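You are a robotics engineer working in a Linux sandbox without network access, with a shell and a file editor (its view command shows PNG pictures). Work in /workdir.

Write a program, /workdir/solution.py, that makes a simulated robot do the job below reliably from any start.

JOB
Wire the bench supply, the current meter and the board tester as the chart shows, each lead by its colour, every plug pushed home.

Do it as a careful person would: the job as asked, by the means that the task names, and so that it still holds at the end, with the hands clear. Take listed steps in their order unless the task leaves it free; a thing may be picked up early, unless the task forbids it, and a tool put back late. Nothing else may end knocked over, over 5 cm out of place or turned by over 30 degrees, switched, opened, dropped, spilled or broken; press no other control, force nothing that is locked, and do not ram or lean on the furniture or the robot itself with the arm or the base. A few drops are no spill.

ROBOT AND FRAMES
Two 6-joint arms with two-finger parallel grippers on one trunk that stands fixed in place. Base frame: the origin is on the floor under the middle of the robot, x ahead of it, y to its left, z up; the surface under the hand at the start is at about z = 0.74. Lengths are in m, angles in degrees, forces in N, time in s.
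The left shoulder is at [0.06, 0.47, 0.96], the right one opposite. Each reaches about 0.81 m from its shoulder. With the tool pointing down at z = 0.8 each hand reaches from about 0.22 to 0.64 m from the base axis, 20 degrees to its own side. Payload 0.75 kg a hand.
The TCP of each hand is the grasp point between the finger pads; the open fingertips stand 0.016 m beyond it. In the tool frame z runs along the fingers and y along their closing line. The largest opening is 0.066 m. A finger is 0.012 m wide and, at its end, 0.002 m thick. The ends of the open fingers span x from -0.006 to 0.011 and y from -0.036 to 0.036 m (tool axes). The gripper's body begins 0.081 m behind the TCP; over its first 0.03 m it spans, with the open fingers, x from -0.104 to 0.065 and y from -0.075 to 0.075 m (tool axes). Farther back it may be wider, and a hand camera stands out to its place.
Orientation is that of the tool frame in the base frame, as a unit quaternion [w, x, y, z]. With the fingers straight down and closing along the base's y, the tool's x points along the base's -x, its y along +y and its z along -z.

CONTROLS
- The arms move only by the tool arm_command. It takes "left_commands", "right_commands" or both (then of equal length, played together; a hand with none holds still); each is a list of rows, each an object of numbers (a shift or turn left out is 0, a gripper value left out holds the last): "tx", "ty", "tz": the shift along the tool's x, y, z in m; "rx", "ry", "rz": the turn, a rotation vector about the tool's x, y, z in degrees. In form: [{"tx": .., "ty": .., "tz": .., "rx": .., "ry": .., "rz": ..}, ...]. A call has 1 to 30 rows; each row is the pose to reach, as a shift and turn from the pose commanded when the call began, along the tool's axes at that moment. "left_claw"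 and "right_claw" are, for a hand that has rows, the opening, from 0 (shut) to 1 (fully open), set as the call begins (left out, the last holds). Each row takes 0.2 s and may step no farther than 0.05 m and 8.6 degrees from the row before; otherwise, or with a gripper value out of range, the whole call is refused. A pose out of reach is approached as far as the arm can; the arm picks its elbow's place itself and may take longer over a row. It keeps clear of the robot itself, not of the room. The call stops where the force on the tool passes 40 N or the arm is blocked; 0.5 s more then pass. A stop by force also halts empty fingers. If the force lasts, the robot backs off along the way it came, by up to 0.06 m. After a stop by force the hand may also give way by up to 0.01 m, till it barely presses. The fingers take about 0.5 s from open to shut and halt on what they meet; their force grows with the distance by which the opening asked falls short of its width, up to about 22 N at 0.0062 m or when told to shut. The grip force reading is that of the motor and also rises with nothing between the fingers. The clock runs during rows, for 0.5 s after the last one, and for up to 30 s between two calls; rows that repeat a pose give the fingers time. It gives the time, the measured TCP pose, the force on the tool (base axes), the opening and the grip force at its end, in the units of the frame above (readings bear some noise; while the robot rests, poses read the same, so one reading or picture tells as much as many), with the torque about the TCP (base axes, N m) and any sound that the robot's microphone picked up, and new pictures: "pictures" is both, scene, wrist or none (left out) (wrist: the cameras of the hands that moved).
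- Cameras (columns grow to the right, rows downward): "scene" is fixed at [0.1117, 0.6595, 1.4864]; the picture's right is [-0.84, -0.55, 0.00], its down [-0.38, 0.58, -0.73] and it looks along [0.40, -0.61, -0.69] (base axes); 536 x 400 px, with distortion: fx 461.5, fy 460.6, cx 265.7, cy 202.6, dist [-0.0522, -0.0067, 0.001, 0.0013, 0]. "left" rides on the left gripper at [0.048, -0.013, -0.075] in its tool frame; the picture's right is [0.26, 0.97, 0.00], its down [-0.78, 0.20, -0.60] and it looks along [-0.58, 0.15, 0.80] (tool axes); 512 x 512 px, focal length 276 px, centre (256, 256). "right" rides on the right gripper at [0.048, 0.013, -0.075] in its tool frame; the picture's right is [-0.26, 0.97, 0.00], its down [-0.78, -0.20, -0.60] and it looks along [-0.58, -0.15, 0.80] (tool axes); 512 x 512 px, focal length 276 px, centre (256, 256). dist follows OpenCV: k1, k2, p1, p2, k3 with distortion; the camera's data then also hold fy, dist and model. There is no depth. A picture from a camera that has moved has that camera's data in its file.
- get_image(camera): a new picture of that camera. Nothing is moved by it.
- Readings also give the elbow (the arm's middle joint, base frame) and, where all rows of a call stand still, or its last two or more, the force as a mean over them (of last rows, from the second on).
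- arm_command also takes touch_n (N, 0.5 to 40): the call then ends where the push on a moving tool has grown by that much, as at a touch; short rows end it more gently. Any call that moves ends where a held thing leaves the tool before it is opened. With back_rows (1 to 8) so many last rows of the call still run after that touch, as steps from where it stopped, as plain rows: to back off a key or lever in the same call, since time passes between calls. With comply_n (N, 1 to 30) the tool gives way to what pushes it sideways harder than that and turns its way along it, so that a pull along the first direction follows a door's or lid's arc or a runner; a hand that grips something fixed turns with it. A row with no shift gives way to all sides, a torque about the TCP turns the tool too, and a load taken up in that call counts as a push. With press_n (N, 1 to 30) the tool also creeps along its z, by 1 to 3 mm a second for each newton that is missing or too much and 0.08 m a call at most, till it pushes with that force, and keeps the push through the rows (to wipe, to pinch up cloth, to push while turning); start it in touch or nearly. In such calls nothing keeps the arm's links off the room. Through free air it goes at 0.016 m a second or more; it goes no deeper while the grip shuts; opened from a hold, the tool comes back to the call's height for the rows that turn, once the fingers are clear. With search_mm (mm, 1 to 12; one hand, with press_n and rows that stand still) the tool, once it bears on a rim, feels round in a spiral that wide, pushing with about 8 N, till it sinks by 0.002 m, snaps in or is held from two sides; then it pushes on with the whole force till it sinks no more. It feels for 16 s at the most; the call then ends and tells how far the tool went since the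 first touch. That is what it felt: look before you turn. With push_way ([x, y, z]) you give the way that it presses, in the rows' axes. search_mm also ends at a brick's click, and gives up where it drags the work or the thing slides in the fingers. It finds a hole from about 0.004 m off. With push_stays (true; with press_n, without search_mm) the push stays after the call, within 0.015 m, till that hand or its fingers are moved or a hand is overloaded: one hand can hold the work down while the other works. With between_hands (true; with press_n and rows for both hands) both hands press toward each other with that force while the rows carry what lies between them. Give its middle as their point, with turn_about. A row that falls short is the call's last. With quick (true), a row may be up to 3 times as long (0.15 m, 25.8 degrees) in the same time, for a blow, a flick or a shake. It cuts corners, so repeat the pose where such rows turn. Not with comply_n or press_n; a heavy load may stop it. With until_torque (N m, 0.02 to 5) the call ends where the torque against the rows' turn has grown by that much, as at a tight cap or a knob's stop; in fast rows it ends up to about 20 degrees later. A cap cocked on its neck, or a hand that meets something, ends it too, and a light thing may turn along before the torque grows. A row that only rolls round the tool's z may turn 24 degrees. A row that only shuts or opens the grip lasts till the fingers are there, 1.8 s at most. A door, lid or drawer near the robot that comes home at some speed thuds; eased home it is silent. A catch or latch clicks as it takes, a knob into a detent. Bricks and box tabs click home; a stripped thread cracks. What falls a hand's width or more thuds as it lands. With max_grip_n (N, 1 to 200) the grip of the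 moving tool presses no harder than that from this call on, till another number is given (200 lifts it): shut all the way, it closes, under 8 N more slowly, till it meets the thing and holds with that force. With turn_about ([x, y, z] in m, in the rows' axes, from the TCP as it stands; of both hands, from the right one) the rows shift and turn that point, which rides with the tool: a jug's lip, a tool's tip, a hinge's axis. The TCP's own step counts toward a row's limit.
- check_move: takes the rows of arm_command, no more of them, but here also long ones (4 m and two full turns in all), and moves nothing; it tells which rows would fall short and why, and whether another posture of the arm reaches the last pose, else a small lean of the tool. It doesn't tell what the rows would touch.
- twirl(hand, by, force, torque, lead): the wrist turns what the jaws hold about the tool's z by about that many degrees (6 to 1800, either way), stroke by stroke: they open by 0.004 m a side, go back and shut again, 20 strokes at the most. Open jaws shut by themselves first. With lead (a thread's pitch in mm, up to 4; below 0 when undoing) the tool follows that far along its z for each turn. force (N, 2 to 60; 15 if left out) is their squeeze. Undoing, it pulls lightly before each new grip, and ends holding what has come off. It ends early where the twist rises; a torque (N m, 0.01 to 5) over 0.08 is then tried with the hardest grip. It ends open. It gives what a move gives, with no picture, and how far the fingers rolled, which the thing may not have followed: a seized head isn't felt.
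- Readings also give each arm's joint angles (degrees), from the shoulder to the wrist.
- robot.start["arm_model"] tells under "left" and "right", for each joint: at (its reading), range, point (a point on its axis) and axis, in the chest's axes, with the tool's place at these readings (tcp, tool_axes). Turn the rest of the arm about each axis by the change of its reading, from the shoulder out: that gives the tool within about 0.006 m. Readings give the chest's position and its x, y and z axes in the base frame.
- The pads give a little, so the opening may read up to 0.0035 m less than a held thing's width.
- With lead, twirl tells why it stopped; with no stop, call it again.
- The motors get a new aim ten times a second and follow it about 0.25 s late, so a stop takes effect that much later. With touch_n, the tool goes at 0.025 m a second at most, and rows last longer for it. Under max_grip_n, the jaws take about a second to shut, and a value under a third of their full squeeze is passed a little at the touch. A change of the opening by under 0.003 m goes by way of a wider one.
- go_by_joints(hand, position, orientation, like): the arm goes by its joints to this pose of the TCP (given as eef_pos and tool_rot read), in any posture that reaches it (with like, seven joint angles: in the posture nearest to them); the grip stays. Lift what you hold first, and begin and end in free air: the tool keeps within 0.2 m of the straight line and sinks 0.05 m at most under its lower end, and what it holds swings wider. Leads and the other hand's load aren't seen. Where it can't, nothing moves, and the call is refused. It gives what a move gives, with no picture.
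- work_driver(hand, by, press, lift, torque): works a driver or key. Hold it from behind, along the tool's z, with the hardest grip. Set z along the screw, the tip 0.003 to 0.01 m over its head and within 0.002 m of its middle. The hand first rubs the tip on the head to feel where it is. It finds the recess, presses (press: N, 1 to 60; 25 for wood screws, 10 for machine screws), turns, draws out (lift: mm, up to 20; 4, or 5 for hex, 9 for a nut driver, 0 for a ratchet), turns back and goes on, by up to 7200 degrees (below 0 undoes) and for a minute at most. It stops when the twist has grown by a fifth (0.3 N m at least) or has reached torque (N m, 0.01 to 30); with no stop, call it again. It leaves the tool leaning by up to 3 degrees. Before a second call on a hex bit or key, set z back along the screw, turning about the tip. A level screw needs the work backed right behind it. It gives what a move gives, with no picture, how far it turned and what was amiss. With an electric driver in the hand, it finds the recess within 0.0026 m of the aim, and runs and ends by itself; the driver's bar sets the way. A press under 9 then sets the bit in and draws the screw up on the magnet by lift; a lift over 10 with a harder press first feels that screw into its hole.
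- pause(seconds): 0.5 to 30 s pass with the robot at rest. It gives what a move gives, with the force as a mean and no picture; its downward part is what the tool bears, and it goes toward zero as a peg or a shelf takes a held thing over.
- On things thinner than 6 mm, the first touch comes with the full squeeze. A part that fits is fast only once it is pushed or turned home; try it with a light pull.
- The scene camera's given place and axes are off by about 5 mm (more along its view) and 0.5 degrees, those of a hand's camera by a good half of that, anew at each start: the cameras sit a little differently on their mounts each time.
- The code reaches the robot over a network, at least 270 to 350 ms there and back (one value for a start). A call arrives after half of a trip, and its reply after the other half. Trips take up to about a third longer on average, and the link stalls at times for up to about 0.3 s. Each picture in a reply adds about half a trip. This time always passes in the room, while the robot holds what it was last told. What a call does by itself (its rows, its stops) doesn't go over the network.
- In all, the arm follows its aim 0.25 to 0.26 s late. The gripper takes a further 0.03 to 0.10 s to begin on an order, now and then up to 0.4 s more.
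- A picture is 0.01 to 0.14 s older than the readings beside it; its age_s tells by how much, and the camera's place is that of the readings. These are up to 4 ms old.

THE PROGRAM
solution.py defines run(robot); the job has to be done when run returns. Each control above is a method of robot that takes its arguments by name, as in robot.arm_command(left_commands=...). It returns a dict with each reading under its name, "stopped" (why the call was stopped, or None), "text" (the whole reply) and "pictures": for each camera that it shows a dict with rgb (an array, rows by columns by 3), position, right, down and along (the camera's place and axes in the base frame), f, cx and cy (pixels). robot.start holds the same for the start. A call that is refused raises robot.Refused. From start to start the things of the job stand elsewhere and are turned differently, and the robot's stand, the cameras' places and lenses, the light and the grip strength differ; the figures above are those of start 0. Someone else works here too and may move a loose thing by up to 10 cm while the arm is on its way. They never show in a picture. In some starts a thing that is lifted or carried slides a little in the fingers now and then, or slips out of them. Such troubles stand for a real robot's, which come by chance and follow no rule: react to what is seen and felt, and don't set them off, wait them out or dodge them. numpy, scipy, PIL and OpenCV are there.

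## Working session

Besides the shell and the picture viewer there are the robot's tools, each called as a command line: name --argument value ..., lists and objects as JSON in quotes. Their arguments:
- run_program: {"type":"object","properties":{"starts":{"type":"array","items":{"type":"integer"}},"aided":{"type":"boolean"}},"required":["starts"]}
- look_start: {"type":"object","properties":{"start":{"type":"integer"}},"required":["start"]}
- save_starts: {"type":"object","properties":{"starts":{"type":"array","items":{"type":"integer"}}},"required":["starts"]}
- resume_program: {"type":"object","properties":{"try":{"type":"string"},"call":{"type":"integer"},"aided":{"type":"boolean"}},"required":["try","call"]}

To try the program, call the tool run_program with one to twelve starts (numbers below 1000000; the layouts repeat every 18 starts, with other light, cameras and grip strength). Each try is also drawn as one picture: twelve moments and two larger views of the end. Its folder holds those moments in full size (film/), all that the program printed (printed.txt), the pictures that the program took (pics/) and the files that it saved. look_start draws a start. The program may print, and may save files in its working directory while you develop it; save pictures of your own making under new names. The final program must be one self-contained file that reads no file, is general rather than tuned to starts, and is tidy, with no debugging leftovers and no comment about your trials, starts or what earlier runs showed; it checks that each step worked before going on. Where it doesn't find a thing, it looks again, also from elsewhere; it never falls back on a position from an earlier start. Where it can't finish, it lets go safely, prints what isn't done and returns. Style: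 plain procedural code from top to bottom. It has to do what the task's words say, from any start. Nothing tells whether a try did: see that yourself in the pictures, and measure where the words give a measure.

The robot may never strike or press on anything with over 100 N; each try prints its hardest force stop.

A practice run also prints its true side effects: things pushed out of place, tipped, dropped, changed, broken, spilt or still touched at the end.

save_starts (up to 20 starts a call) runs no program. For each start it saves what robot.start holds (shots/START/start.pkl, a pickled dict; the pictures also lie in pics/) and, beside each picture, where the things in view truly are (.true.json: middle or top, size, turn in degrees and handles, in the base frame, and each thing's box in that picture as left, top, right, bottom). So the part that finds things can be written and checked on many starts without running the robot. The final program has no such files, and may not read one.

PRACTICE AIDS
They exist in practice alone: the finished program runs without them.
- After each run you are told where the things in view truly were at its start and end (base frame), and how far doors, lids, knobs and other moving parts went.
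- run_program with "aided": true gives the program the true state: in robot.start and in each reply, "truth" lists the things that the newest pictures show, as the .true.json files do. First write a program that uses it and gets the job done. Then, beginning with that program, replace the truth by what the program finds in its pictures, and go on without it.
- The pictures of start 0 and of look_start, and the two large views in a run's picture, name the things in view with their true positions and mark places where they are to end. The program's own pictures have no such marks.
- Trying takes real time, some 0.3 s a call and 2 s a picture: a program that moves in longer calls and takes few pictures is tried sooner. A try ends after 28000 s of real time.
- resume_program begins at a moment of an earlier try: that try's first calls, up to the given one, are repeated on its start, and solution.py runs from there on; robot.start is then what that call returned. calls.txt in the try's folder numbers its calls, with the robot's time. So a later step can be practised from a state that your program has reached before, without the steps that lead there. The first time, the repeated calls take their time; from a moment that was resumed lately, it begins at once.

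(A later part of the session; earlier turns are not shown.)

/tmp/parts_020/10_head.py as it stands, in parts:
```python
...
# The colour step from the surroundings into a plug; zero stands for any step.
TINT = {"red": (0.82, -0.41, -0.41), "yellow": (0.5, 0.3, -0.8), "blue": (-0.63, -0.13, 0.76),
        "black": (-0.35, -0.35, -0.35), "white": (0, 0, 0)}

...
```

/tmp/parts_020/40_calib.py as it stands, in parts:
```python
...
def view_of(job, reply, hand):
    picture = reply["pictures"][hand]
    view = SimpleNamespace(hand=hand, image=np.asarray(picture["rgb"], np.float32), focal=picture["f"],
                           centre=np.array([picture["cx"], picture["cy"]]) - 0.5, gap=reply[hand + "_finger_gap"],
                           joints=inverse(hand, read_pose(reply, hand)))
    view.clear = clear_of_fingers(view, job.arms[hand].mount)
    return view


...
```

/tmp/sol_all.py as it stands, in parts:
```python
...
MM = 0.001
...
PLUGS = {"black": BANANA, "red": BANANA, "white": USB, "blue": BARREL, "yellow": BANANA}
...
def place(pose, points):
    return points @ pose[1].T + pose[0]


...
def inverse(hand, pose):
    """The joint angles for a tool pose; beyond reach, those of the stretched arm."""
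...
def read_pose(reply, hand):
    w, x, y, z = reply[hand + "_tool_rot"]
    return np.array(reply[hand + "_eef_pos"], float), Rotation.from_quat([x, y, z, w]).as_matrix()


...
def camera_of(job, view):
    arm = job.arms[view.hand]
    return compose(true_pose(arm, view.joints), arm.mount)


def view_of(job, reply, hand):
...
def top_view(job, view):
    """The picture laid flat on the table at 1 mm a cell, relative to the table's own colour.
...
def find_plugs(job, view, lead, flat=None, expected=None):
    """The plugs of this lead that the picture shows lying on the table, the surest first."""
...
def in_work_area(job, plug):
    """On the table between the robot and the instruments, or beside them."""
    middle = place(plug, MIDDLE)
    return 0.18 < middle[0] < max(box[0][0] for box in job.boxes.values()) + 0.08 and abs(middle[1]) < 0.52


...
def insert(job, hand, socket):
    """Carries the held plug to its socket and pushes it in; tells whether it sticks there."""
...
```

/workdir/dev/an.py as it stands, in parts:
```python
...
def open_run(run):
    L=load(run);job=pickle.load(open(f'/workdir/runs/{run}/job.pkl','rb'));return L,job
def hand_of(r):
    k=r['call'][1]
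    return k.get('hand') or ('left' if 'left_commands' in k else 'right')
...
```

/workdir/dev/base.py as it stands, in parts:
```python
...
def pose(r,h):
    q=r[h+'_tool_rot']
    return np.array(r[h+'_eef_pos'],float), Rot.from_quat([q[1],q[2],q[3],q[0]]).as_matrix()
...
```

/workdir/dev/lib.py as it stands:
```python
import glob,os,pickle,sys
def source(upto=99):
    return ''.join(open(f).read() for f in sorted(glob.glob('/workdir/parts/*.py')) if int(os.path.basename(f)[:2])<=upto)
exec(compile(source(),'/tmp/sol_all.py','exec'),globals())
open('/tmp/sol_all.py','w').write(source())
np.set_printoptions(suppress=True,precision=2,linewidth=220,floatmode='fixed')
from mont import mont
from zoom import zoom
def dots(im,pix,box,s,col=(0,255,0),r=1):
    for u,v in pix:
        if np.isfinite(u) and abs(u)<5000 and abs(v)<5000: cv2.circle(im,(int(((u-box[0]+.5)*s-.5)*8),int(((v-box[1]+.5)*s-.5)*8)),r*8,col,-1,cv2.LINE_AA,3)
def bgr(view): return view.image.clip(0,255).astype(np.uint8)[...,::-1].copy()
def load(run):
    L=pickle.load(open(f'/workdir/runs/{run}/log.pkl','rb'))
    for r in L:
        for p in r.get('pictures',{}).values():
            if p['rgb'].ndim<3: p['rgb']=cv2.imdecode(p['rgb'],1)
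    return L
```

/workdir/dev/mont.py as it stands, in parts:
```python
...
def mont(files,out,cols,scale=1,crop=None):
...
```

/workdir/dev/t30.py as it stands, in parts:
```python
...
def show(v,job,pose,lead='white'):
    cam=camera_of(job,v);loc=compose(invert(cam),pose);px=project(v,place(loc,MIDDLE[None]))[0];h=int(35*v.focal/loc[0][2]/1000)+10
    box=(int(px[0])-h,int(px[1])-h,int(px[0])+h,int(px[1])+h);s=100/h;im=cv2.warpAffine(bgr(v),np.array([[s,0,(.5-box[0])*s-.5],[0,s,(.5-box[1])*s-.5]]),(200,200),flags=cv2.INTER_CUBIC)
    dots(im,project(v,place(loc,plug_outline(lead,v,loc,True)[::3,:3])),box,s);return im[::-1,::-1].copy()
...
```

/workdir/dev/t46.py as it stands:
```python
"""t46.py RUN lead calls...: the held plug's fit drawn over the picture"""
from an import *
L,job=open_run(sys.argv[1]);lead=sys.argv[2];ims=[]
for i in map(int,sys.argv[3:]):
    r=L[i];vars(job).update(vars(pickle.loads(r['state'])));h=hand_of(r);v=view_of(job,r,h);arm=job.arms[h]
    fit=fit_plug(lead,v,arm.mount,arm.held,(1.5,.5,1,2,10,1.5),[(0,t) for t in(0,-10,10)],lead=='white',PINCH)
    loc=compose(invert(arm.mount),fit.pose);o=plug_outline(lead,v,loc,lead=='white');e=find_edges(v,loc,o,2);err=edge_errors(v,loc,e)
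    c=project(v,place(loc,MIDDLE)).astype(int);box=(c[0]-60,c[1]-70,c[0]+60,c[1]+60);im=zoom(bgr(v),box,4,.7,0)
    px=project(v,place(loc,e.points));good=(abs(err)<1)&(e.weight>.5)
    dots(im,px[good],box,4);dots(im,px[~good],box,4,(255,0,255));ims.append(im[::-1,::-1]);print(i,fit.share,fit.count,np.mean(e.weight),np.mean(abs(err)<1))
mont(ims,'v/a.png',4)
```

```bash
cd /workdir && python3 dev/ev.py 020_start35; python3 dev/ev.py 020_start35 0 460 | grep -v "direct_grip\|close_on" | head -150; nproc; cat dev/an.py dev/t30.py | head -60
```

```text
46 ~yellow LPDS | 65 ~red LPDL-SLPDS | 103 ~white LPDL-SLPDS | 158 black-supp LPIp* | 190 black-test LLLL-SLL-SLL-SLL- | 235 white-supp LHFLPDLLPIp* | 282 white-test L-SLPI-D<arr>L-SLNLNLNLT<stop>L-SLTL-SL | 356 red-supply LPIp* | 391 red-meter L-SLHFLPDLPIp* | 441 yellow-met LPIp* | 474 yellow-tes LPIp* | 510 blue-suppl LPIp* | 542 blue-meter LLPIp* | 578 ?white-test v- | 581 ?black-test v- | 585 ?white-supp vGpv | 609 black-test LL-SLL-SLL-SLL- | 638 white-test LNLNLNLNLTL-SLTL- | 685 ?white-test v- | 688 ?black-test v- | 700 black-test LL-SLL-SLL-SLL- | 722 white-test LNLNLNLNLTLTL-SL | 798 ?white-test v- | 802 ?black-test v- | 814 black-test LL-SLL-SLL-SLL- | 853 white-test LNLNLNLLTL-SL-SLTL- | 959 ?white-test v- | 963 ?black-test v- | 
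5 learn_arm left -> True
15 learn_arm right -> True
25 survey [black red white blue yellow] -> None  [(376.1,-158.8 h-116) (448.9,197.3 h84)] [(392.4,23.6 h-83) (345.5,386.1 h97)] [(442.5,-237.6 h-75) (
46 clear_apron blue
46 clear_apron yellow
46   take yellow-tester -> right p15 r0 FETCH
46     lifting_grip  -> right p15 r0 FETCH
46     look_again (378.5,-90.6 h-76) -> (378.2,-91.3 h-75) 117/0.99 126/0.61 79/0.29 117/0.99
48     cable_beside  -> False
48     pick_up  -> True 142/1.00
54   put_down  -> None  [(305.3,-116.3 h-90)]
58   survey [black red white blue yellow] -> None  [(376.2,-158.4 h-116) (448.1,197.2 h84)] [(392.5,23.4 h-83) (344.3,385.4 h97)] [(442.4,-237.7 h-75)
65 clear_apron red
65   take red-meter -> left p15 r0 FETCH
65     lifting_grip  -> left p15 r0 FETCH
65     look_again (344.3,385.4 h97) -> (344.6,386.4 h98) 48/0.21 126/0.59 72/0.23 121/1.00
66     cable_beside  -> False
66     pick_up  -> True 143/0.99
72   put_down  -> None  [(275.3,426.4 h90)]
76   take red-supply -> left p15 r0 FETCH
76     lifting_grip  -> left p15 r0 FETCH
76     look_again (392.5,23.4 h-83) -> None 125/0.00
78     survey [red] -> None  [(275.4,427.3 h89) (389.8,89.4 h-65)]
83     lifting_grip  -> left p15 r0 FETCH
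83     look_again (389.8,89.4 h-65) -> (391.3,88.2 h-65) 121/1.00 126/0.57 116/0.50 121/1.00
84     cable_beside  -> False
84     pick_up  -> True 142/1.00
92   put_down  -> None  [(257.3,78.2 h-90)]
96   survey [black red white blue yellow] -> None  [(376.0,-158.8 h-116) (447.8,197.3 h84)] [(256.1,76.5 h-90) (271.9,440.5 h89)] [(359.2,119.2 h102)
103 clear_apron white
103   take white-supply -> left p15 r0 FETCH
103     lifting_grip  -> left p15 r0 FETCH
103     look_again (359.2,119.2 h102) -> (359.8,119.4 h102) 195/0.54 183/0.42 170/0.88 166/0.52
106     cable_beside  -> False
106     pick_up  -> True 192/0.86
115   put_down  -> None  [(287.3,144.4 h90)]
119   take white-tester -> right p15 r0 FETCH
119     lifting_grip  -> right p15 r0 FETCH
119     look_again (442.0,-237.9 h-75) -> None 165/0.01 149/0.00
122     survey [white] -> None  [(423.8,-180.7 h-60) (287.6,146.5 h87)]
138     lifting_grip  -> right p15 r0 FETCH
138     look_again (423.8,-180.7 h-60) -> (424.5,-181.8 h-60) 196/0.71 184/0.27 166/0.97 149/0.59
140     cable_beside  -> False
140     pick_up  -> True 192/0.89
149   put_down  -> None  [(305.3,-206.8 h-90)]
153   survey [black red white blue yellow] -> None  [(352.3,-146.4 h-72) (534.5,-357.9 h93)] [(256.7,76.6 h-90) (272.7,440.9 h89)] [(282.2,149.8 h109)
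158 plug_in black-supply
158   take black-supply -> left p30 r0 direct
158     look_again (352.3,-146.4 h-72) -> (352.7,-146.2 h-72) 124/0.59 120/0.43 141/0.22 122/0.99
159     cable_beside  -> False
159     pick_up  -> True 136/0.96
168   insert  -> True
170     measure_held  -> True 62/1.00 [-0.7 -0.1 -1.9] [ 1.   0.6 -0. ]
171     measure_held  -> True 64/0.82 [ 0.4  0.  -0.3] [ 0.5 -0.6 -0.1]
171     push  -> 15.7
185       ! snap
190 plug_in black-tester
190   take black-tester
190     look_again (534.5,-357.9 h93) -> (536.7,-358.1 h-0) 92/0.63 110/0.24 122/0.36 118/0.30
193     look_again (536.7,-358.1 h-0) -> (533.3,-356.1 h97) 116/0.19 118/0.46 128/0.21 121/0.33
195     look_again (533.3,-356.1 h97) -> (536.3,-357.9 h2) 99/0.27 102/0.26 118/0.62 121/0.32
197     look_again (536.3,-357.9 h2) -> None 107/0.18 137/0.21 126/0.17 120/0.33
199     survey [black] -> None  [(534.1,-357.4 h93)]
200     look_again (534.1,-357.4 h93) -> (536.5,-358.1 h0) 101/0.28 93/0.60 125/0.43 118/0.33
202     look_again (536.5,-358.1 h0) -> None 119/0.45 111/0.26 128/0.23 119/0.33
204     survey [black] -> None  [(534.2,-360.1 h94)]
205     look_again (534.2,-360.1 h94) -> (536.5,-357.6 h0) 89/0.61 105/0.23 134/0.53 118/0.28
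207     look_again (536.5,-357.6 h0) -> None 119/0.44 118/0.24 134/0.19 119/0.34
209     survey [black] -> None  [(534.3,-356.4 h93)]
210     look_again (534.3,-356.4 h93) -> (536.6,-357.6 h-0) 93/0.60 103/0.24 118/0.36 118/0.32
212     look_again (536.6,-357.6 h-0) -> None 119/0.20 121/0.43 128/0.18 120/0.35
214 survey [black red white blue yellow] -> None  [(533.9,-356.2 h94)] [(256.6,76.7 h-91) (272.7,440.8 h90)] [(307.8,-161.3 h-102) (273.8,178.7 h121)]
235 clear_apron blue
235 clear_apron yellow
235 clear_apron red
235 plug_in white-supply
235   take white-supply -> left p15 r-12 FETCH
235     look_again (273.8,178.7 h121) -> (271.6,177.1 h125) 167/0.85 164/0.52
237     cable_beside  -> True
237     lifting_grip  -> left p15 r-12 FETCH
237     look_again (271.6,177.1 h125) -> (272.1,177.3 h124) 165/0.45 153/0.49 166/0.84 152/0.56
240     pick_up  -> True 193/0.77
246   put_down  -> None  [(384.2,122.0 h0)]
251   take white-supply -> left p30 r0 direct
251     look_again (384.2,122.0 h0) -> (355.0,116.4 h-73) 187/0.39 185/0.38 168/0.21 150/0.23
252     look_again (355.0,116.4 h-73) -> (355.7,116.3 h-72) 191/0.34 178/0.33 174/0.95 140/0.48
254     cable_beside  -> False
254     pick_up  -> True 182/0.93
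261   insert  -> True
264     measure_held  -> True 108/0.84 [-0.4  0.  -0.7] [ 0.3 -2.5 -0.7]
265     measure_held  -> True 109/0.95 [ 0.4  0.  -0.3] [ 0.4 -0.5 -0.3]
265     push  -> 9.5
277       ! snap
282 plug_in white-tester
282   take white-tester -> right p20 r0 direct
282     look_again (307.8,-161.3 h-102) -> None 168/0.09 160/0.05
285     survey [white] -> None  [(352.2,-79.6 h-151)]
286     look_again (352.2,-79.6 h-151) -> (353.4,-78.2 h-153) 194/0.73 202/0.47 170/0.90 164/0.39
288     cable_beside  -> False
288     pick_up  -> True 189/0.92
296   insert  -> False
299     measure_held  -> True 117/0.91 [ 0.1 -0.   0.4] [-0.8 -0.5  1.2]
300     measure_held  -> True 125/0.78 [0.7 0.1 0.3] [  0.8 -10.3   1.9]
300   put_down  -> None  [(353.4,-78.2 h-153)]
301     ! arrived failed (382.2,-161.3,819.9 h95 t-9) at (375.7,-146.3,821.3 h97 t-8)
308   take white-tester
308     look_again (353.4,-78.2 h-153) -> None 188/0.26 189/0.12 164/0.22 165/0.35
309     survey [white] -> None  [(350.2,-80.5 h85)]
311     look_again (350.2,-80.5 h85) -> (347.1,-76.7 h88 EDGE) 182/0.28 168/0.23 170/0.38 138/0.65
313     nudge (347.1,-76.7 h88 EDGE) -> (359.1,-77.0 h88)
318     look_again (359.1,-77.0 h88) -> (357.3,-103.8 h-107 EDGE) 192/0.25 186/0.29 161/0.30 147/0.47
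320     nudge (357.3,-103.8 h-107 EDGE) -> (345.8,-100.2 h-107)
325     look_again (345.8,-100.2 h-107) -> (347.8,-68.0 h47 EDGE) 187/0.28 185/0.29 171/0.31 147/0.25
326     nudge (347.8,-68.0 h47 EDGE) -> (356.6,-76.2 h47)
330     look_again (356.6,-76.2 h47) -> (364.8,-78.0 h63 EDGE) 106/0.26 86/0.48 167/0.19 146/0.20
331     tow (364.8,-78.0 h63 EDGE) -> (330.0,-78.0 h63)
333       !  stopped in row 1 (right hand): the force on the tool passed its limit at 40 N (the readings are from after the stop); the commanded pose
337     look_again (330.0,-78.0 h63) -> None 171/0.25 159/0.24 166/0.24 153/0.20
338     survey [white] -> None  [(363.3,-54.9 h2)]
339     look_again (363.3,-54.9 h2) -> (365.2,-55.4 h6 EDGE) 157/0.34 157/0.34 161/0.52 139/0.84
340     tow (365.2,-55.4 h6 EDGE) -> (330.0,-55.4 h6)
346     look_again (330.0,-55.4 h6) -> None 111/0.44 112/0.36 165/0.22 146/0.21
347     survey [white] -> None  [(364.3,-55.2 h-26)]
348     look_again (364.3,-55.2 h-26) -> (362.9,-58.6 h-31 EDGE) 164/0.27 165/0.24 161/0.40 166/0.85
349 survey [black red white blue yellow] -> None  [(430.6,190.7 h55)] [(256.2,76.1 h-90) (272.4,440.1 h89)] [(364.4,-55.3 h-25)] [(277.7,36.2 h-111) (
356 clear_apron blue
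356 clear_apron yellow
356 plug_in red-supply
356   take red-supply -> left p30 r0 direct
356     look_again (256.2,76.1 h-90) -> (256.1,74.9 h-91) 119/0.98 123/0.75 137/0.22 119/0.98
358     cable_beside  -> False
358     pick_up  -> True 136/0.95
367   insert  -> True
370     measure_held  -> True 65/0.94 [-0.1  0.  -2.3] [1.4 1.6 0.2]
371     measure_held  -> True 67/0.93 [ 0.6  0.  -0.4] [ 0.4 -1.3 -0.3]
371     push  -> 16.3
386       ! snap
391 plug_in red-meter
391   take red-meter -> left p15 r0 FETCH
391     look_again (272.4,440.1 h89) -> None 117/0.05 131/0.00
392     survey [red] -> None  [(275.5,362.3 h110)]
393     look_again (275.5,362.3 h110) -> (274.5,363.6 h111) 122/0.98 126/0.35 122/0.98
394     cable_beside  -> True
394     lifting_grip  -> left p15 r0 FETCH
394     look_again (274.5,363.6 h111) -> (274.4,363.3 h111) 129/0.38 79/0.02 105/0.10 120/0.98
395     pick_up  -> True 143/0.98
401   put_down  -> None  [(385.6,303.2 h0)]
405   take red-meter -> left p30 r0 direct
405     look_again (385.6,303.2 h0) -> (383.8,317.1 h30) 79/0.03 74/0.17 120/0.25 129/0.95
406     cable_beside  -> False
2
import sys; sys.path.insert(0,'/workdir/dev')
from lib import *
def open_run(run):
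    L=load(run);job=pickle.load(open(f'/workdir/runs/{run}/job.pkl','rb'));return L,job
def hand_of(r):
    k=r['call'][1]
    return k.get('hand') or ('left' if 'left_commands' in k else 'right')
def segments(L):
    out=[]
    for i,r in enumerate(L[1:],1):
        if not out or out[-1][0]!=r['tag']: out.append([r['tag'],i,i])
        out[-1][2]=i
    return out
def trace(L,job,a,b):
    for i in range(a,b+1):
        r=L[i];h=hand_of(r);arm=job.arms[h];q=inverse(h,read_pose(r,h));P=true_pose(arm,q)
        if i==a:
            sock=min(((l,n) for n in BOXES for l in BOXES[n][2]),key=lambda s:np.linalg.norm(socket_pose(job,*s)[0]-P[0]));print(sock,h,q.round());S=socket_pose(job,*sock);R0=P[1]
        print(i,S[1].T@(P[0]-S[0])/MM,'rot',R0@turn_between(R0,P[1]),'lead',r['aim'][h]-q,'F',np.array(r[h+'_ft_force']).round(),'gap %.1f'%(r[h+'_finger_gap']*1000),r['stopped'] or '')
if __name__=='__main__':
    L,job=open_run(sys.argv[1])
    if len(sys.argv)==2:
        print(' '.join(f'{t}:{a}-{b}' for t,a,b in segments(L)))
        T={}
        for t,a,b in segments(L):
            k=T.setdefault(t.split(' ')[0],[0,0,0]);k[0]+=b-a+1;k[1]+=round(L[b]['time_s']-L[a-1]['time_s']);k[2]+=sum(len(L[i].get('pictures',{})) for i in range(a,b+1))
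        print(T)
    else:
        np.set_printoptions(precision=1)
        for a,b in zip(sys.argv[2::2],sys.argv[3::2]): trace(L,job,int(a),int(b))
"""white detector on all logged views"""
from an import *
from t12 import *
import time
def views():
    for s in (0,4,10):
        job=pickle.load(open(f'/tmp/job_013_start{s}.pkl','rb'));job.filled=set()
        G=compose(job.boxes['supply'],invert((np.r_[np.array([.490,.04])+SHIFT[s],.784],np.eye(3))))
        for k,v in enumerate(job.V): yield (s,k),job,v,[compose(G,p) for p in plugs_of(s,'white')]
    L,job=open_run('014_start0');job.filled=set()
    G=compose(job.boxes['supply'],invert((np.array([.490,.04,.784]),np.eye(3))));T=[compose(G,p) for p in plugs_of(0,'white')]
    T2=[find_plugs(job,view_of(job,L[362],hand_of(L[362])),'white')[0].pose]
    for i,r in enumerate(L):
        if i>25 and r.get('pictures') and r['tag'].split()[0] in('survey','hover','pick') and i<403:
            yield ('14',i),job,view_of(job,r,hand_of(r)),(T if i<272 else T2)
def show(v,job,pose,lead='white'):
    cam=camera_of(job,v);loc=compose(invert(cam),pose);px=project(v,place(loc,MIDDLE[None]))[0];h=int(35*v.focal/loc[0][2]/1000)+10
    box=(int(px[0])-h,int(px[1])-h,int(px[0])+h,int(px[1])+h);s=100/h;im=cv2.warpAffine(bgr(v),np.array([[s,0,(.5-box[0])*s-.5],[0,s,(.5-box[1])*s-.5]]),(200,200),flags=cv2.INTER_CUBIC)
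    dots(im,project(v,place(loc,plug_outline(lead,v,loc,True)[::3,:3])),box,s);return im[::-1,::-1].copy()
if __name__=='__main__':
    good,bad,miss=[],[],[];t=time.time();n=0
    for key,job,v,T in views():
        flat=top_view(job,v);F=find_plugs(job,v,'white',flat);n+=1;hit=set()
        for p in F:
            d,i=min((apart(p.pose,q),i) for i,q in enumerate(T));ok=d<.006 and p.pose[1][:,0]@T[i][1][:,0]>.97
            (good if ok else bad).append((p.sureness,key,show(v,job,p.pose),p))
            if ok:hit.add(i)
        for i,q in enumerate(T):
            cell=np.round((place(q,np.array([[-45,0,0],[-14,-12,0],[-14,12,0],[12,0,0]])*MM)[:,:2]-flat[2])/MM).astype(int)
            if i not in hit and (cell>0).all() and (cell<flat[1].shape).all() and flat[1][cell[:,0],cell[:,1]].all(): miss.append((0,key,show(v,job,q)))
```

```bash
cd /workdir && cat dev/pic.py && python3 dev/t33.py 020_start35 black 0.44 0.195 153 154 155 156 157 158 && cp v/a.png v/b.png && python3 dev/t33.py 020_start35 black 0.535 -0.358 153 154 155 191 193 195 197 199 200 202
```

```text
from an import *
L,job=open_run(sys.argv[1]);cols=int(sys.argv[2]);sc=float(sys.argv[3]);ims=[]
for i in map(int,sys.argv[4:]):
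    for h,p in L[i].get('pictures',{}).items():
        im=(255*(p['rgb'][::-1,::-1,::-1]/255.)**.8).astype(np.uint8).copy();cv2.putText(im,f"{i} {L[i].get('tag')}",(4,20),0,.7,(0,255,0),2);ims.append(im)
mont(ims,'v/a.png',cols,sc)
156 [(0.99, array([447.00, 180.00]), 53)] F [(0.99, array([447.00, 178.00]), 50, 0)]
157 [(0.69, array([457.00, 183.00]), 38)] F [(0.69, array([448.00, 179.00]), 48, 0)]
153 [(0.89, array([ 534.00, -358.00]), 90), (0.78, array([ 538.00, -398.00]), -75), (0.68, array([ 541.00, -379.00]), 53)] F [(0.75, array([ 535.00, -358.00]), 93, 0), (0.6, array([ 536.00, -404.00]), 7, 0)]
199 [(0.94, array([ 534.00, -356.00]), 90), (0.69, array([ 543.00, -375.00]), 53)] F [(0.79, array([ 534.00, -357.00]), 93, 0), (0.59, array([ 536.00, -404.00]), 6, 0)]
```

View /workdir/v/a.png

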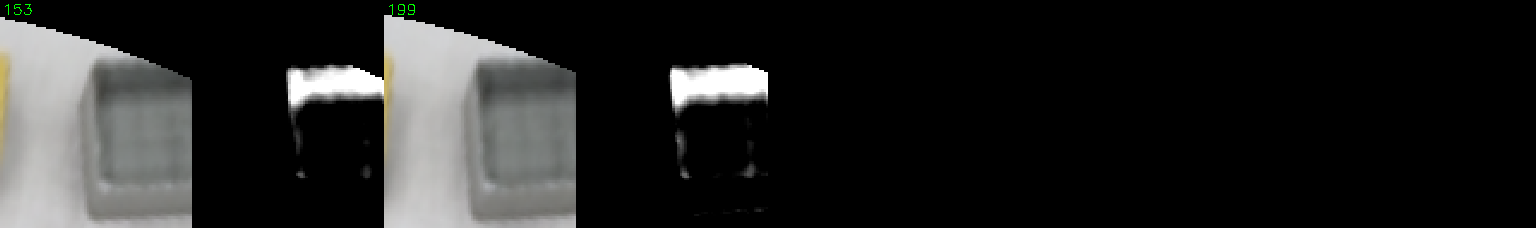

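```bash
cd /workdir && python3 dev/t33.py 020_start35 white 0.35 0.0 $(seq 214 312) >/dev/null; python3 - <<'E'
import sys; sys.path.insert(0,'/workdir/dev')
from an import *
L,job=open_run('020_start35')
print([(i,L[i]['tag']) for i in range(214,350) if L[i].get('pictures')])
E
python3 dev/pic.py 020_start35 4 0.75 236 251 252 264 284 285 286 299 300 308 310 312
```

```text
[(214, 'survey'), (215, 'survey'), (217, 'survey'), (218, 'survey'), (220, 'survey'), (221, 'survey'), (222, 'survey'), (224, 'survey'), (225, 'survey'), (226, 'survey'), (228, 'survey'), (229, 'survey'), (230, 'survey'), (232, 'survey'), (233, 'survey'), (234, 'survey'), (236, 'look_again'), (239, 'look_again'), (242, 'pick_up'), (251, 'look_again'), (253, 'look_again'), (257, 'pick_up'), (263, 'insert'), (264, 'insert'), (284, 'look_again'), (285, 'survey'), (287, 'look_again'), (292, 'pick_up'), (298, 'insert'), (299, 'insert'), (308, 'look_again'), (310, 'survey'), (312, 'look_again'), (319, 'look_again'), (325, 'look_again'), (330, 'look_again'), (337, 'look_again'), (338, 'survey'), (339, 'look_again'), (346, 'look_again'), (347, 'survey'), (348, 'look_again'), (349, 'survey')]
```

View /workdir/v/a.png

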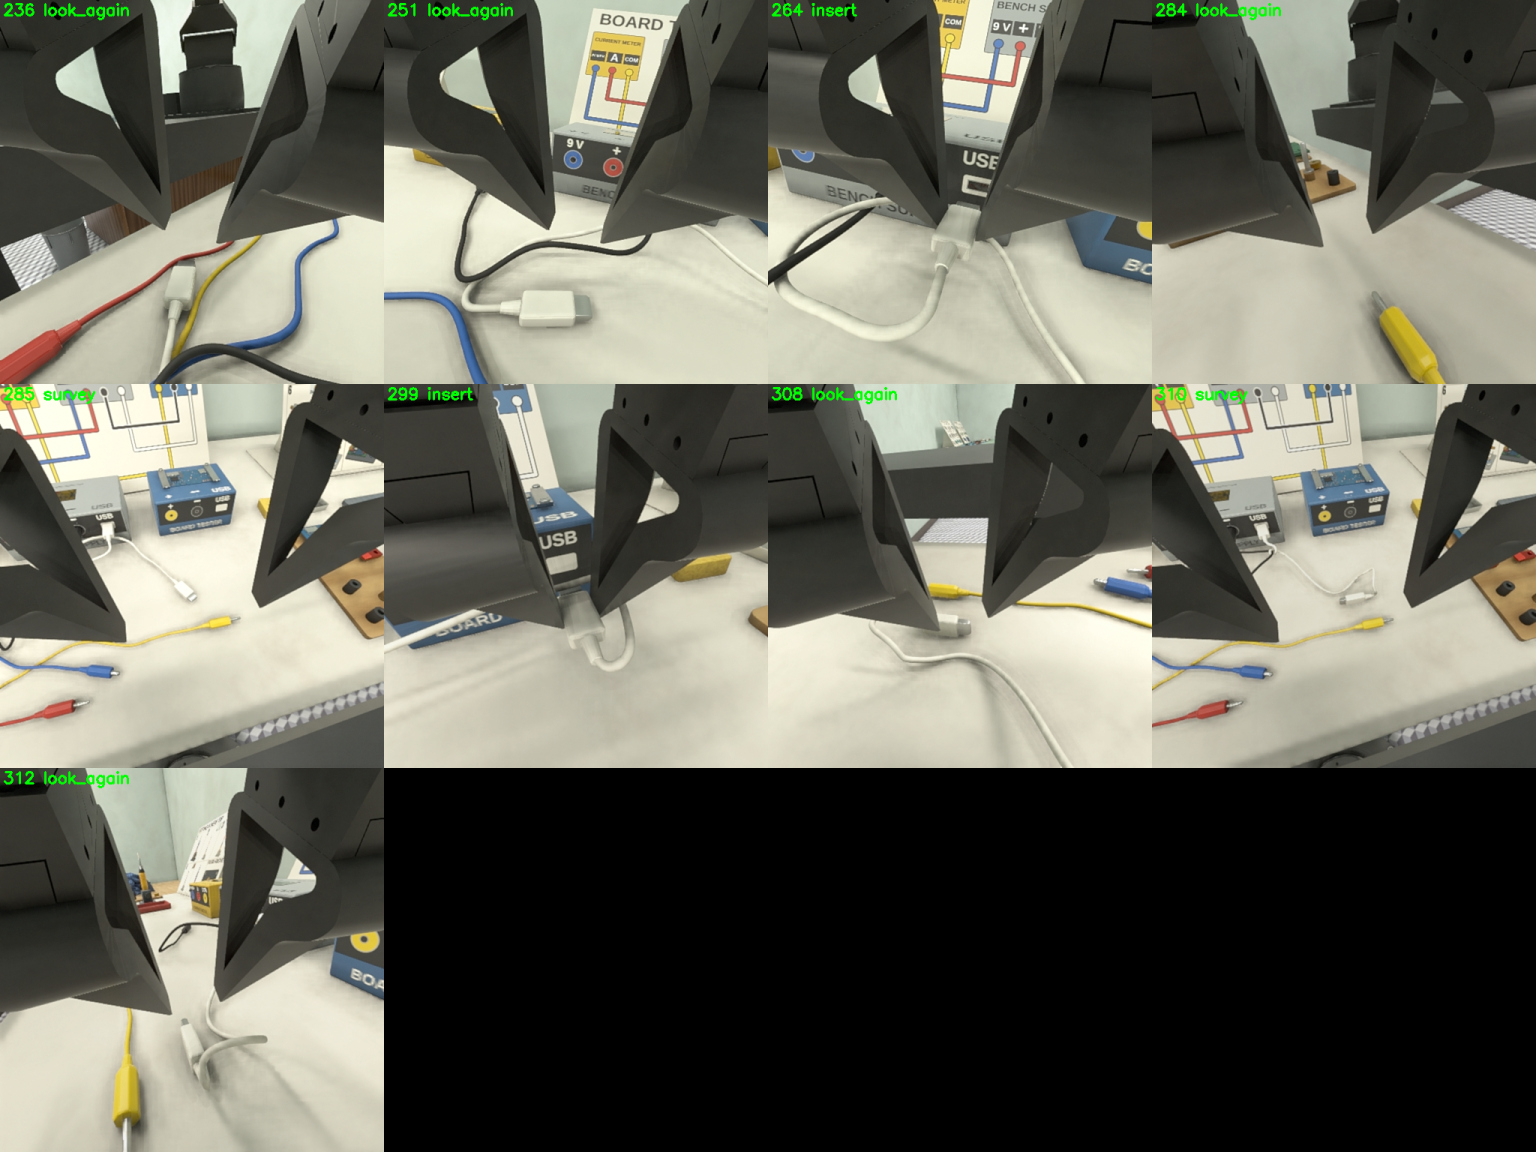

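```bash
cd /workdir && cat > dev/t49.py <<'E'
"""t49.py OUT RUN...: every detection in survey / look_again pictures, with crops, into a pickle"""
from an import *
from t30 import show
R=[]
for run in sys.argv[2:]:
    L,job=open_run(run)
    idx=[i for i,r in enumerate(L) if r.get('pictures') and r['tag'] in('survey','look_again')]
    for i in idx[::2][:45]:
        r=L[i];vars(job).update(vars(pickle.loads(r['state'])));v=view_of(job,r,hand_of(r));flat=top_view(job,v)
        for lead in PLUGS:
            for f in find_plugs(job,v,lead,flat):
                if in_work_area(job,f.pose):
                    body=place(f.pose,np.array([(x,y,0) for x in(-22,-14,-6) for y in(-2,2)])*MM)
                    c=np.round((body[:,:2]-flat[2])/MM).astype(int).clip(0,np.array(flat[1].shape)-1)
                    R.append(dict(run=run,i=i,lead=lead,s=f.sureness,pose=f.pose,tag=r['tag'],dark=flat[0][c[:,0],c[:,1]].mean(),dist=np.linalg.norm(camera_of(job,v)[0]-f.pose[0]),im=show(v,job,f.pose,lead)))
pickle.dump(R,open(sys.argv[1],'wb'))
E
(time python3 dev/t49.py /tmp/det_old1.pkl 020_start35 020_start22 020_start19 020_start48 ) 2>&1 | grep real &
(time python3 dev/t49.py /tmp/det_old2.pkl 020_start11 020_start13 020_start15 020_start46 ) 2>&1 | grep real; wait
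python3 - <<'E'
import pickle,numpy as np
R=pickle.load(open('/tmp/det_old1.pkl','rb'))+pickle.load(open('/tmp/det_old2.pkl','rb'))
for l in ('black','red','yellow','blue','white'):
    s=[r['s'] for r in R if r['lead']==l and r['tag']=='survey']
    print(l,len(s),np.histogram(s,[.4,.6,.65,.7,.75,.8,.85,.9,.95,1.1])[0])
print(sorted((round(r['dark'],2),round(r['s'],2)) for r in R if r['lead']=='black')[::-1][:30])
E
```

```text
real	1m47.018s
real	2m35.838s
black 118 [13  3  5  1  5  3  4  6 78]
red 103 [ 3  2  2  7  4  3 18 23 41]
yellow 134 [ 2  0  2  4  3  7  5 24 87]
blue 139 [ 6  7  7  2  5  5 13 25 69]
white 103 [23  4  6 13  9  9 21 15  3]
[(np.float32(0.44), 0.95), (np.float32(0.44), 0.59), (np.float32(0.43), 0.96), (np.float32(0.43), 0.53), (np.float32(0.42), 0.95), (np.float32(0.41), 0.95), (np.float32(0.41), 0.82), (np.float32(0.41), 0.81), (np.float32(0.41), 0.77), (np.float32(0.41), 0.56), (np.float32(0.41), 0.5), (np.float32(0.4), 0.99), (np.float32(0.4), 0.98), (np.float32(0.4), 0.55), (np.float32(0.4), 0.53), (np.float32(0.39), 1.0), (np.float32(0.39), 0.98), (np.float32(0.39), 0.98), (np.float32(0.39), 0.79), (np.float32(0.39), 0.51), (np.float32(0.38), 1.0), (np.float32(0.38), 1.0), (np.float32(0.38), 0.99), (np.float32(0.38), 0.99), (np.float32(0.38), 0.99), (np.float32(0.38), 0.99), (np.float32(0.38), 0.95), (np.float32(0.38), 0.78), (np.float32(0.38), 0.63), (np.float32(0.37), 1.0)]
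```

```bash
cd /workdir && python3 - <<'E'
import re
p='parts/10_head.py';s=open(p).read()
s=s.replace('''TINT = {"red": (0.82, -0.41, -0.41), "yellow": (0.5, 0.3, -0.8), "blue": (-0.63, -0.13, 0.76),
        "black": (-0.35, -0.35, -0.35), "white": (0, 0, 0)}''','''TINT = {"red": (1.3, -0.65, -0.65), "yellow": (0.7, 0.4, -1.1), "blue": (-1.0, -0.2, 1.2),
        "black": (-0.35, -0.35, -0.35), "white": (0, 0, 0)}''')
open(p,'w').write(s)
p='parts/40_calib.py';s=open(p).read()
s=s.replace('''    picture = reply["pictures"][hand]
    view = SimpleNamespace(hand=hand, image=np.asarray(picture["rgb"], np.float32), focal=picture["f"],
                           centre=np.array([picture["cx"], picture["cy"]]) - 0.5, gap=reply[hand + "_finger_gap"],
                           joints=inverse(hand, read_pose(reply, hand)))
''','''    """A hand camera's picture, brightened where it is dim, with what is needed to measure in it."""
    picture = reply["pictures"][hand]
    image = np.array(picture["rgb"], np.float32)
    image *= np.clip(195 / (np.percentile(image[::4, ::4], 85) + 1), 1, 1.5)
    view = SimpleNamespace(hand=hand, image=image, focal=picture["f"], gap=reply[hand + "_finger_gap"],
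                           centre=np.array([picture["cx"], picture["cy"]]) - 0.5,
                           joints=inverse(hand, read_pose(reply, hand)))
''')
open(p,'w').write(s)
E
python3 dev/ev.py 020_start22; python3 dev/ev.py 020_start22 0 2000 | grep "measure_held" | awk '{print $1,$4,$5,$6}' | tr '\n' ';' | cut -c1-1500; cat dev/t47.py
```

```text
39 ~white LPDS | 59 ~black LPDL-SLPDS | 95 red-supply LPIp* | 126 red-meter LLPI-m-DLPI-m-DLPI-m-DLPI-m-DLPI-m-DLPI-m-DLPI-m-D | 228 black-supp LPIp* | 262 black-test L-SLPIp* | 306 white-supp LPIp* | 334 white-test LPIp* | 373 blue-suppl LPIp* | 402 blue-meter LLHFLPDLPIp* | 454 yellow-met LPIp* | 487 yellow-tes LPIp* | 539 ?red-meter v- | 543 red-meter LPI-m-D<arr>LPI-m-D<arr>LPI-m-D<pop>LPI-m-DLPI-m-DLPI-m-DLPI-m-D | 655 ?blue-suppl vGpv | 674 ?red-meter v- | 677 ?blue-meter v- | 680 red-meter LPI-m-DLPI-m-DLPI-m-DLPI-m-DLPI-m-DLPI-m-DLPIm-p* | 796 blue-meter LPIm-p* | 
105 True 69/0.59 69/0.59;106 True 71/0.53 71/0.53;136 False 67/0.45 69/0.44;150 False 66/0.46 66/0.46;166 False 65/0.45 68/0.46;179 False 64/0.41 66/0.41;192 False 66/0.43 68/0.44;206 False 65/0.35 68/0.36;219 False 62/0.45 67/0.44;241 True 78/1.00 [-0.2;242 True 79/0.97 [;277 True 66/0.94 [-0.3;278 True 66/0.89 [;317 True 95/0.74 [;318 True 104/0.88 [-0.;344 True 100/0.99 [-0.1;345 True 100/0.96 [-0.1;385 True 73/0.55 75/0.56;386 True 74/0.52 73/0.52;430 True 63/0.55 66/0.55;431 True 65/0.57 65/0.57;466 True 65/0.53 67/0.61;467 True 67/0.60 70/0.60;500 True 72/1.00 [-0.3;501 True 73/0.96 [;554 False 63/0.33 64/0.33;572 False 64/0.25 71/0.30;586 False 67/0.27 73/0.38;600 False 65/0.45 69/0.48;614 False 68/0.46 69/0.48;630 False 68/0.40 70/0.46;642 False 71/0.40 73/0.41;688 False 68/0.46 69/0.49;702 False 65/0.42 67/0.44;718 False 72/0.47 72/0.48;731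 False 65/0.47 66/0.47;743 False 65/0.44 66/0.45;759 False 66/0.48 68/0.49;773 True 66/0.49 68/0.50;774 False 68/0.45 68/0.45;805 True 66/0.59 67/0.59;806 False 66/0.48 66/0.48;
from an import *
import re
for run in [r[5:] for r in sorted(glob.glob('runs/01[7]_*')+glob.glob('runs/020*'))]:
    L,job=open_run(run);T=open(f'runs/{run}/events.txt').read().split('\n');S={h:{} for h in HANDS};lead=None
    for l in T:
        w=l.split()
        if len(w)>2 and w[1] in('take','plug_in'): lead=w[2].split('-')[0]
        if len(w)>4 and w[1]=='measure_held': S[hand_of(L[int(w[0])-1])].setdefault(lead,[]).append(float(re.findall(r'\d+/([\d.]+)',l)[0]))
    for h in HANDS:
        P=[r['pictures'][h]['rgb'] for r in L[1:] if h in r.get('pictures',{})][::3]
        b=np.array([np.percentile(p.mean(axis=2),85) for p in P])
        g=[cv2.cvtColor(p,cv2.COLOR_RGB2GRAY).astype(np.float32) for p in P[:5]]
        sharp=np.mean([np.percentile(abs(np.diff(a,axis=1)),99.7)/np.percentile(abs(a[:,6:]-a[:,:-6]),98.5) for a in g])
        noise=np.mean([np.median(abs(np.diff(a,axis=1))[a[:,1:]>100]) for a in g])
        print(run[4:],h[0],np.percentile(b,(5,50,95)).round().astype(int),'sharp %.2f noise %.1f'%(sharp,noise),' '.join(f'{k[:3]} {np.median(v):.2f}' for k,v in sorted(S[h].items())))
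```

```bash
cd /workdir && python3 dev/t46.py 020_start22 red 135 149 205 553 571 585 629 773; python3 dev/t46.py 020_start22 blue 384 429 805; python3 dev/t46.py 020_start22 yellow 465 466;  python3 dev/t46.py 020_start22 white 316 317; python3 dev/t46.py 020_start22 red 135 149 205 553 571 585 629 773 >/dev/null
```

```text
135 0.9547001054630945 67 0.9548536311334639 1.0
149 0.9496415250229113 66 0.9490477095950733 1.0
205 0.9087676546466884 67 0.9237456658873895 0.9696969696969697
553 0.7682408521572749 64 0.8257737012136549 0.8571428571428571
571 0.7167315616327175 68 0.8870295422587228 0.7761194029850746
585 0.78801470482407 69 0.918639330011635 0.855072463768116
629 0.8873505464955872 68 0.9178368581276314 0.9264705882352942
773 0.9055794436557619 68 0.9201684436377358 0.9705882352941176
384 0.9793074865598936 74 0.9920987601752753 0.972972972972973
429 0.9538461538461539 65 1.0 0.9538461538461539
805 0.9918787378253359 66 0.9922273009714454 1.0
465 0.7662957509358724 66 0.8598685871471059 0.8181818181818182
466 0.8852454038401742 67 0.9013863179221082 0.9552238805970149
316 0.7764604605543307 104 0.8033470081595274 0.9423076923076923
317 0.9169119321382962 104 0.9582752658006473 0.9519230769230769
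```

View /workdir/v/a.png

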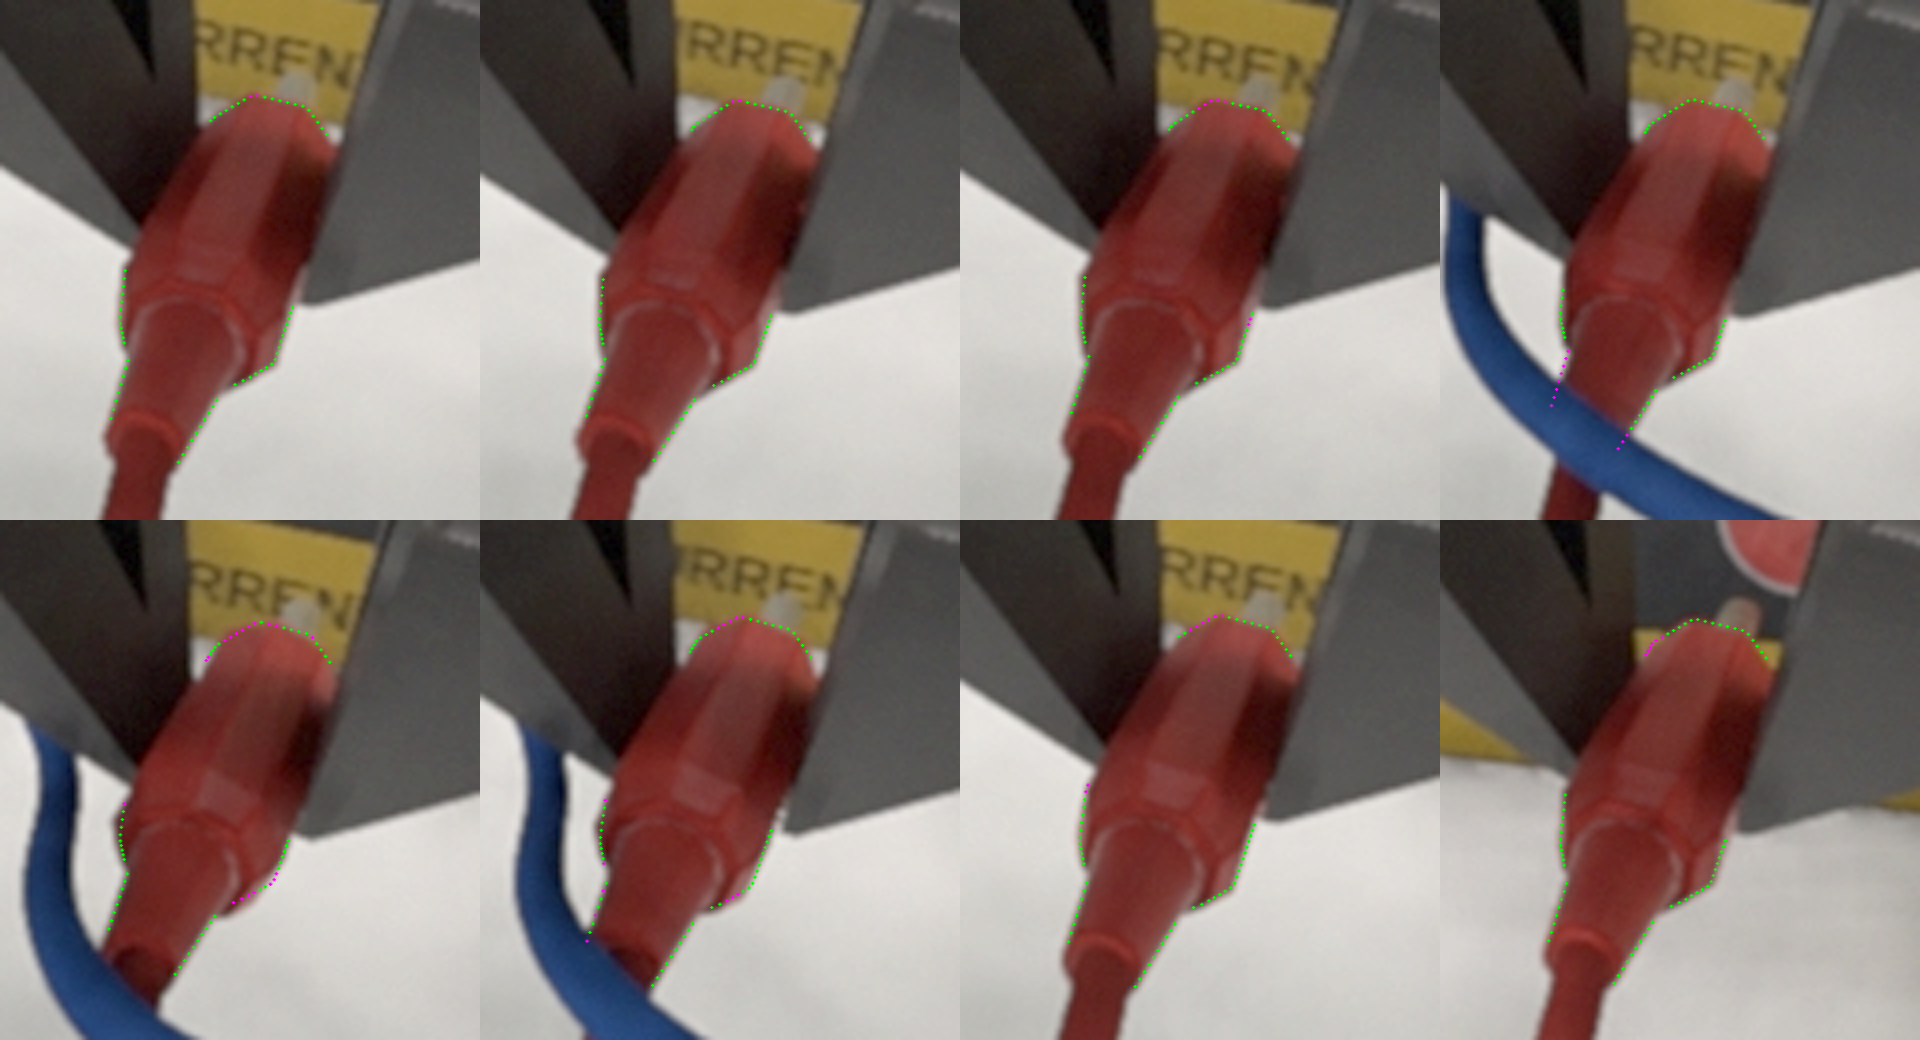

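```bash
cd /workdir && (python3 dev/t49.py /tmp/det_new1.pkl 020_start35 020_start22 020_start19 020_start48 ) &
cd /workdir && python3 dev/t49.py /tmp/det_new2.pkl 020_start11 020_start13 020_start15 020_start46; wait
python3 - <<'E'
import pickle,numpy as np,sys,cv2
sys.path.insert(0,'dev');from mont import mont
R=pickle.load(open('/tmp/det_new1.pkl','rb'))+pickle.load(open('/tmp/det_new2.pkl','rb'))
for l in ('black','red','yellow','blue','white'):
    s=[r['s'] for r in R if r['lead']==l and r['tag']=='survey']
    print(l,len(s),np.histogram(s,[.4,.6,.65,.7,.75,.8,.85,.9,.95,1.1])[0])
D=sorted([r for r in R if r['lead']!='white' and .58<r['s']<.86],key=lambda r:(r['lead'],r['s']))
print(len(D));ims=[]
for r in D:
    im=r['im'].copy();cv2.putText(im,f"{r['run'][9:]}/{r['i']} {r['s']:.2f}",(2,20),0,.7,(0,0,255),2);ims.append(im)
mont(ims[:96],'v/a.png',12,.62)
E
```

```text
black 118 [13  3  5  1  5  3  4  6 78]
red 113 [12  3  2  7  4  2 10 27 46]
yellow 134 [ 1  1  2  4  3  3 10 20 90]
blue 142 [ 6  5 12  3  1  6 13 26 70]
white 103 [23  4  7 11  9  9 21 16  3]
107
```

View /workdir/v/a.png

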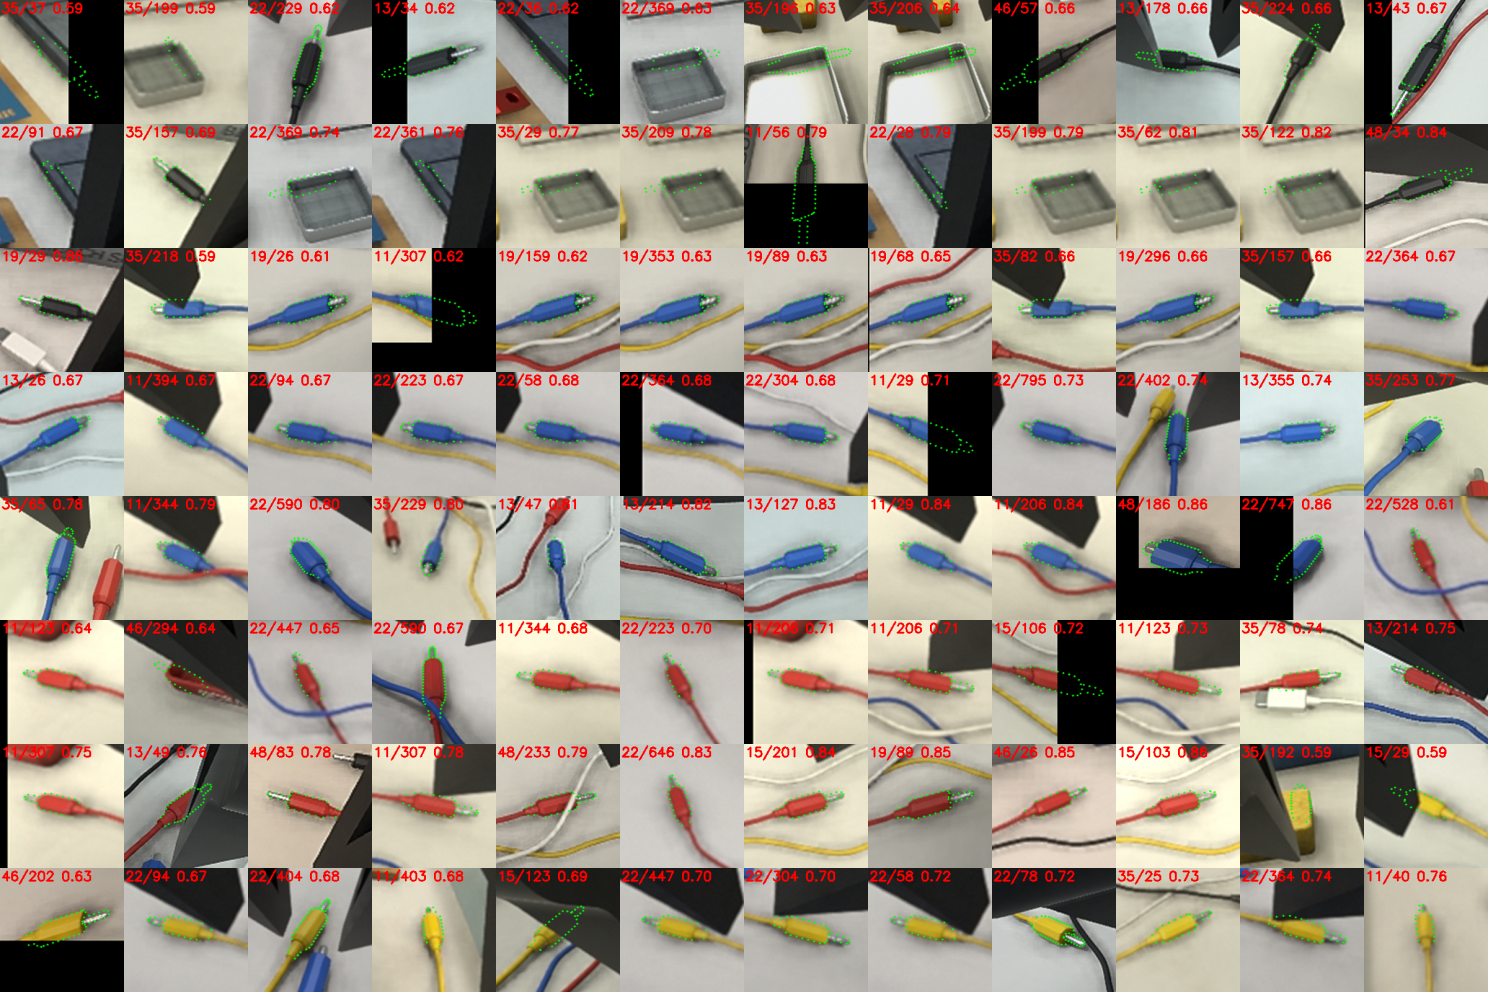

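```bash
cd /workdir && cat > dev/t50.py <<'E'
from an import *
R=[r for f in ('/tmp/det_new1.pkl','/tmp/det_new2.pkl') for r in pickle.load(open(f,'rb')) if r['lead']=='black']
out=[];cur=None
for r in R:
    if cur!=r['run']: cur=r['run'];L,job=open_run(cur)
    e=L[r['i']];vars(job).update(vars(pickle.loads(e['state'])));v=view_of(job,e,hand_of(e));im,valid,o=top_view(job,v)
    f=[]
    for side in(-1,1):
        P=place(r['pose'],np.array([(x,side*y,0) for x in range(-40,1,4) for y in(14,17,20)])*MM)
        c=np.round((P[:,:2]-o)/MM).astype(int).clip(0,np.array(valid.shape)-1);ok=valid[c[:,0],c[:,1]]
        f.append(np.percentile(im[c[:,0],c[:,1]][ok].mean(axis=1),70) if ok.sum()>5 else np.nan)
    r['f']=np.nanmin(f+[2]);out.append(r)
out.sort(key=lambda r:r['f']);ims=[]
for r in out[:60]:
    im=r['im'].copy();cv2.putText(im,f"f{r['f']:.2f} s{r['s']:.2f}",(2,22),0,.8,(0,0,255),2);ims.append(im)
mont(ims,'v/a.png',12,.55);print(len(out),[round(float(r['f']),2) for r in out[60::8]])
E
python3 dev/t50.py
```

```text
148 [0.87, 0.89, 0.9, 0.92, 0.93, 0.95, 0.96, 0.98, 0.98, 0.99, 1.0]
```

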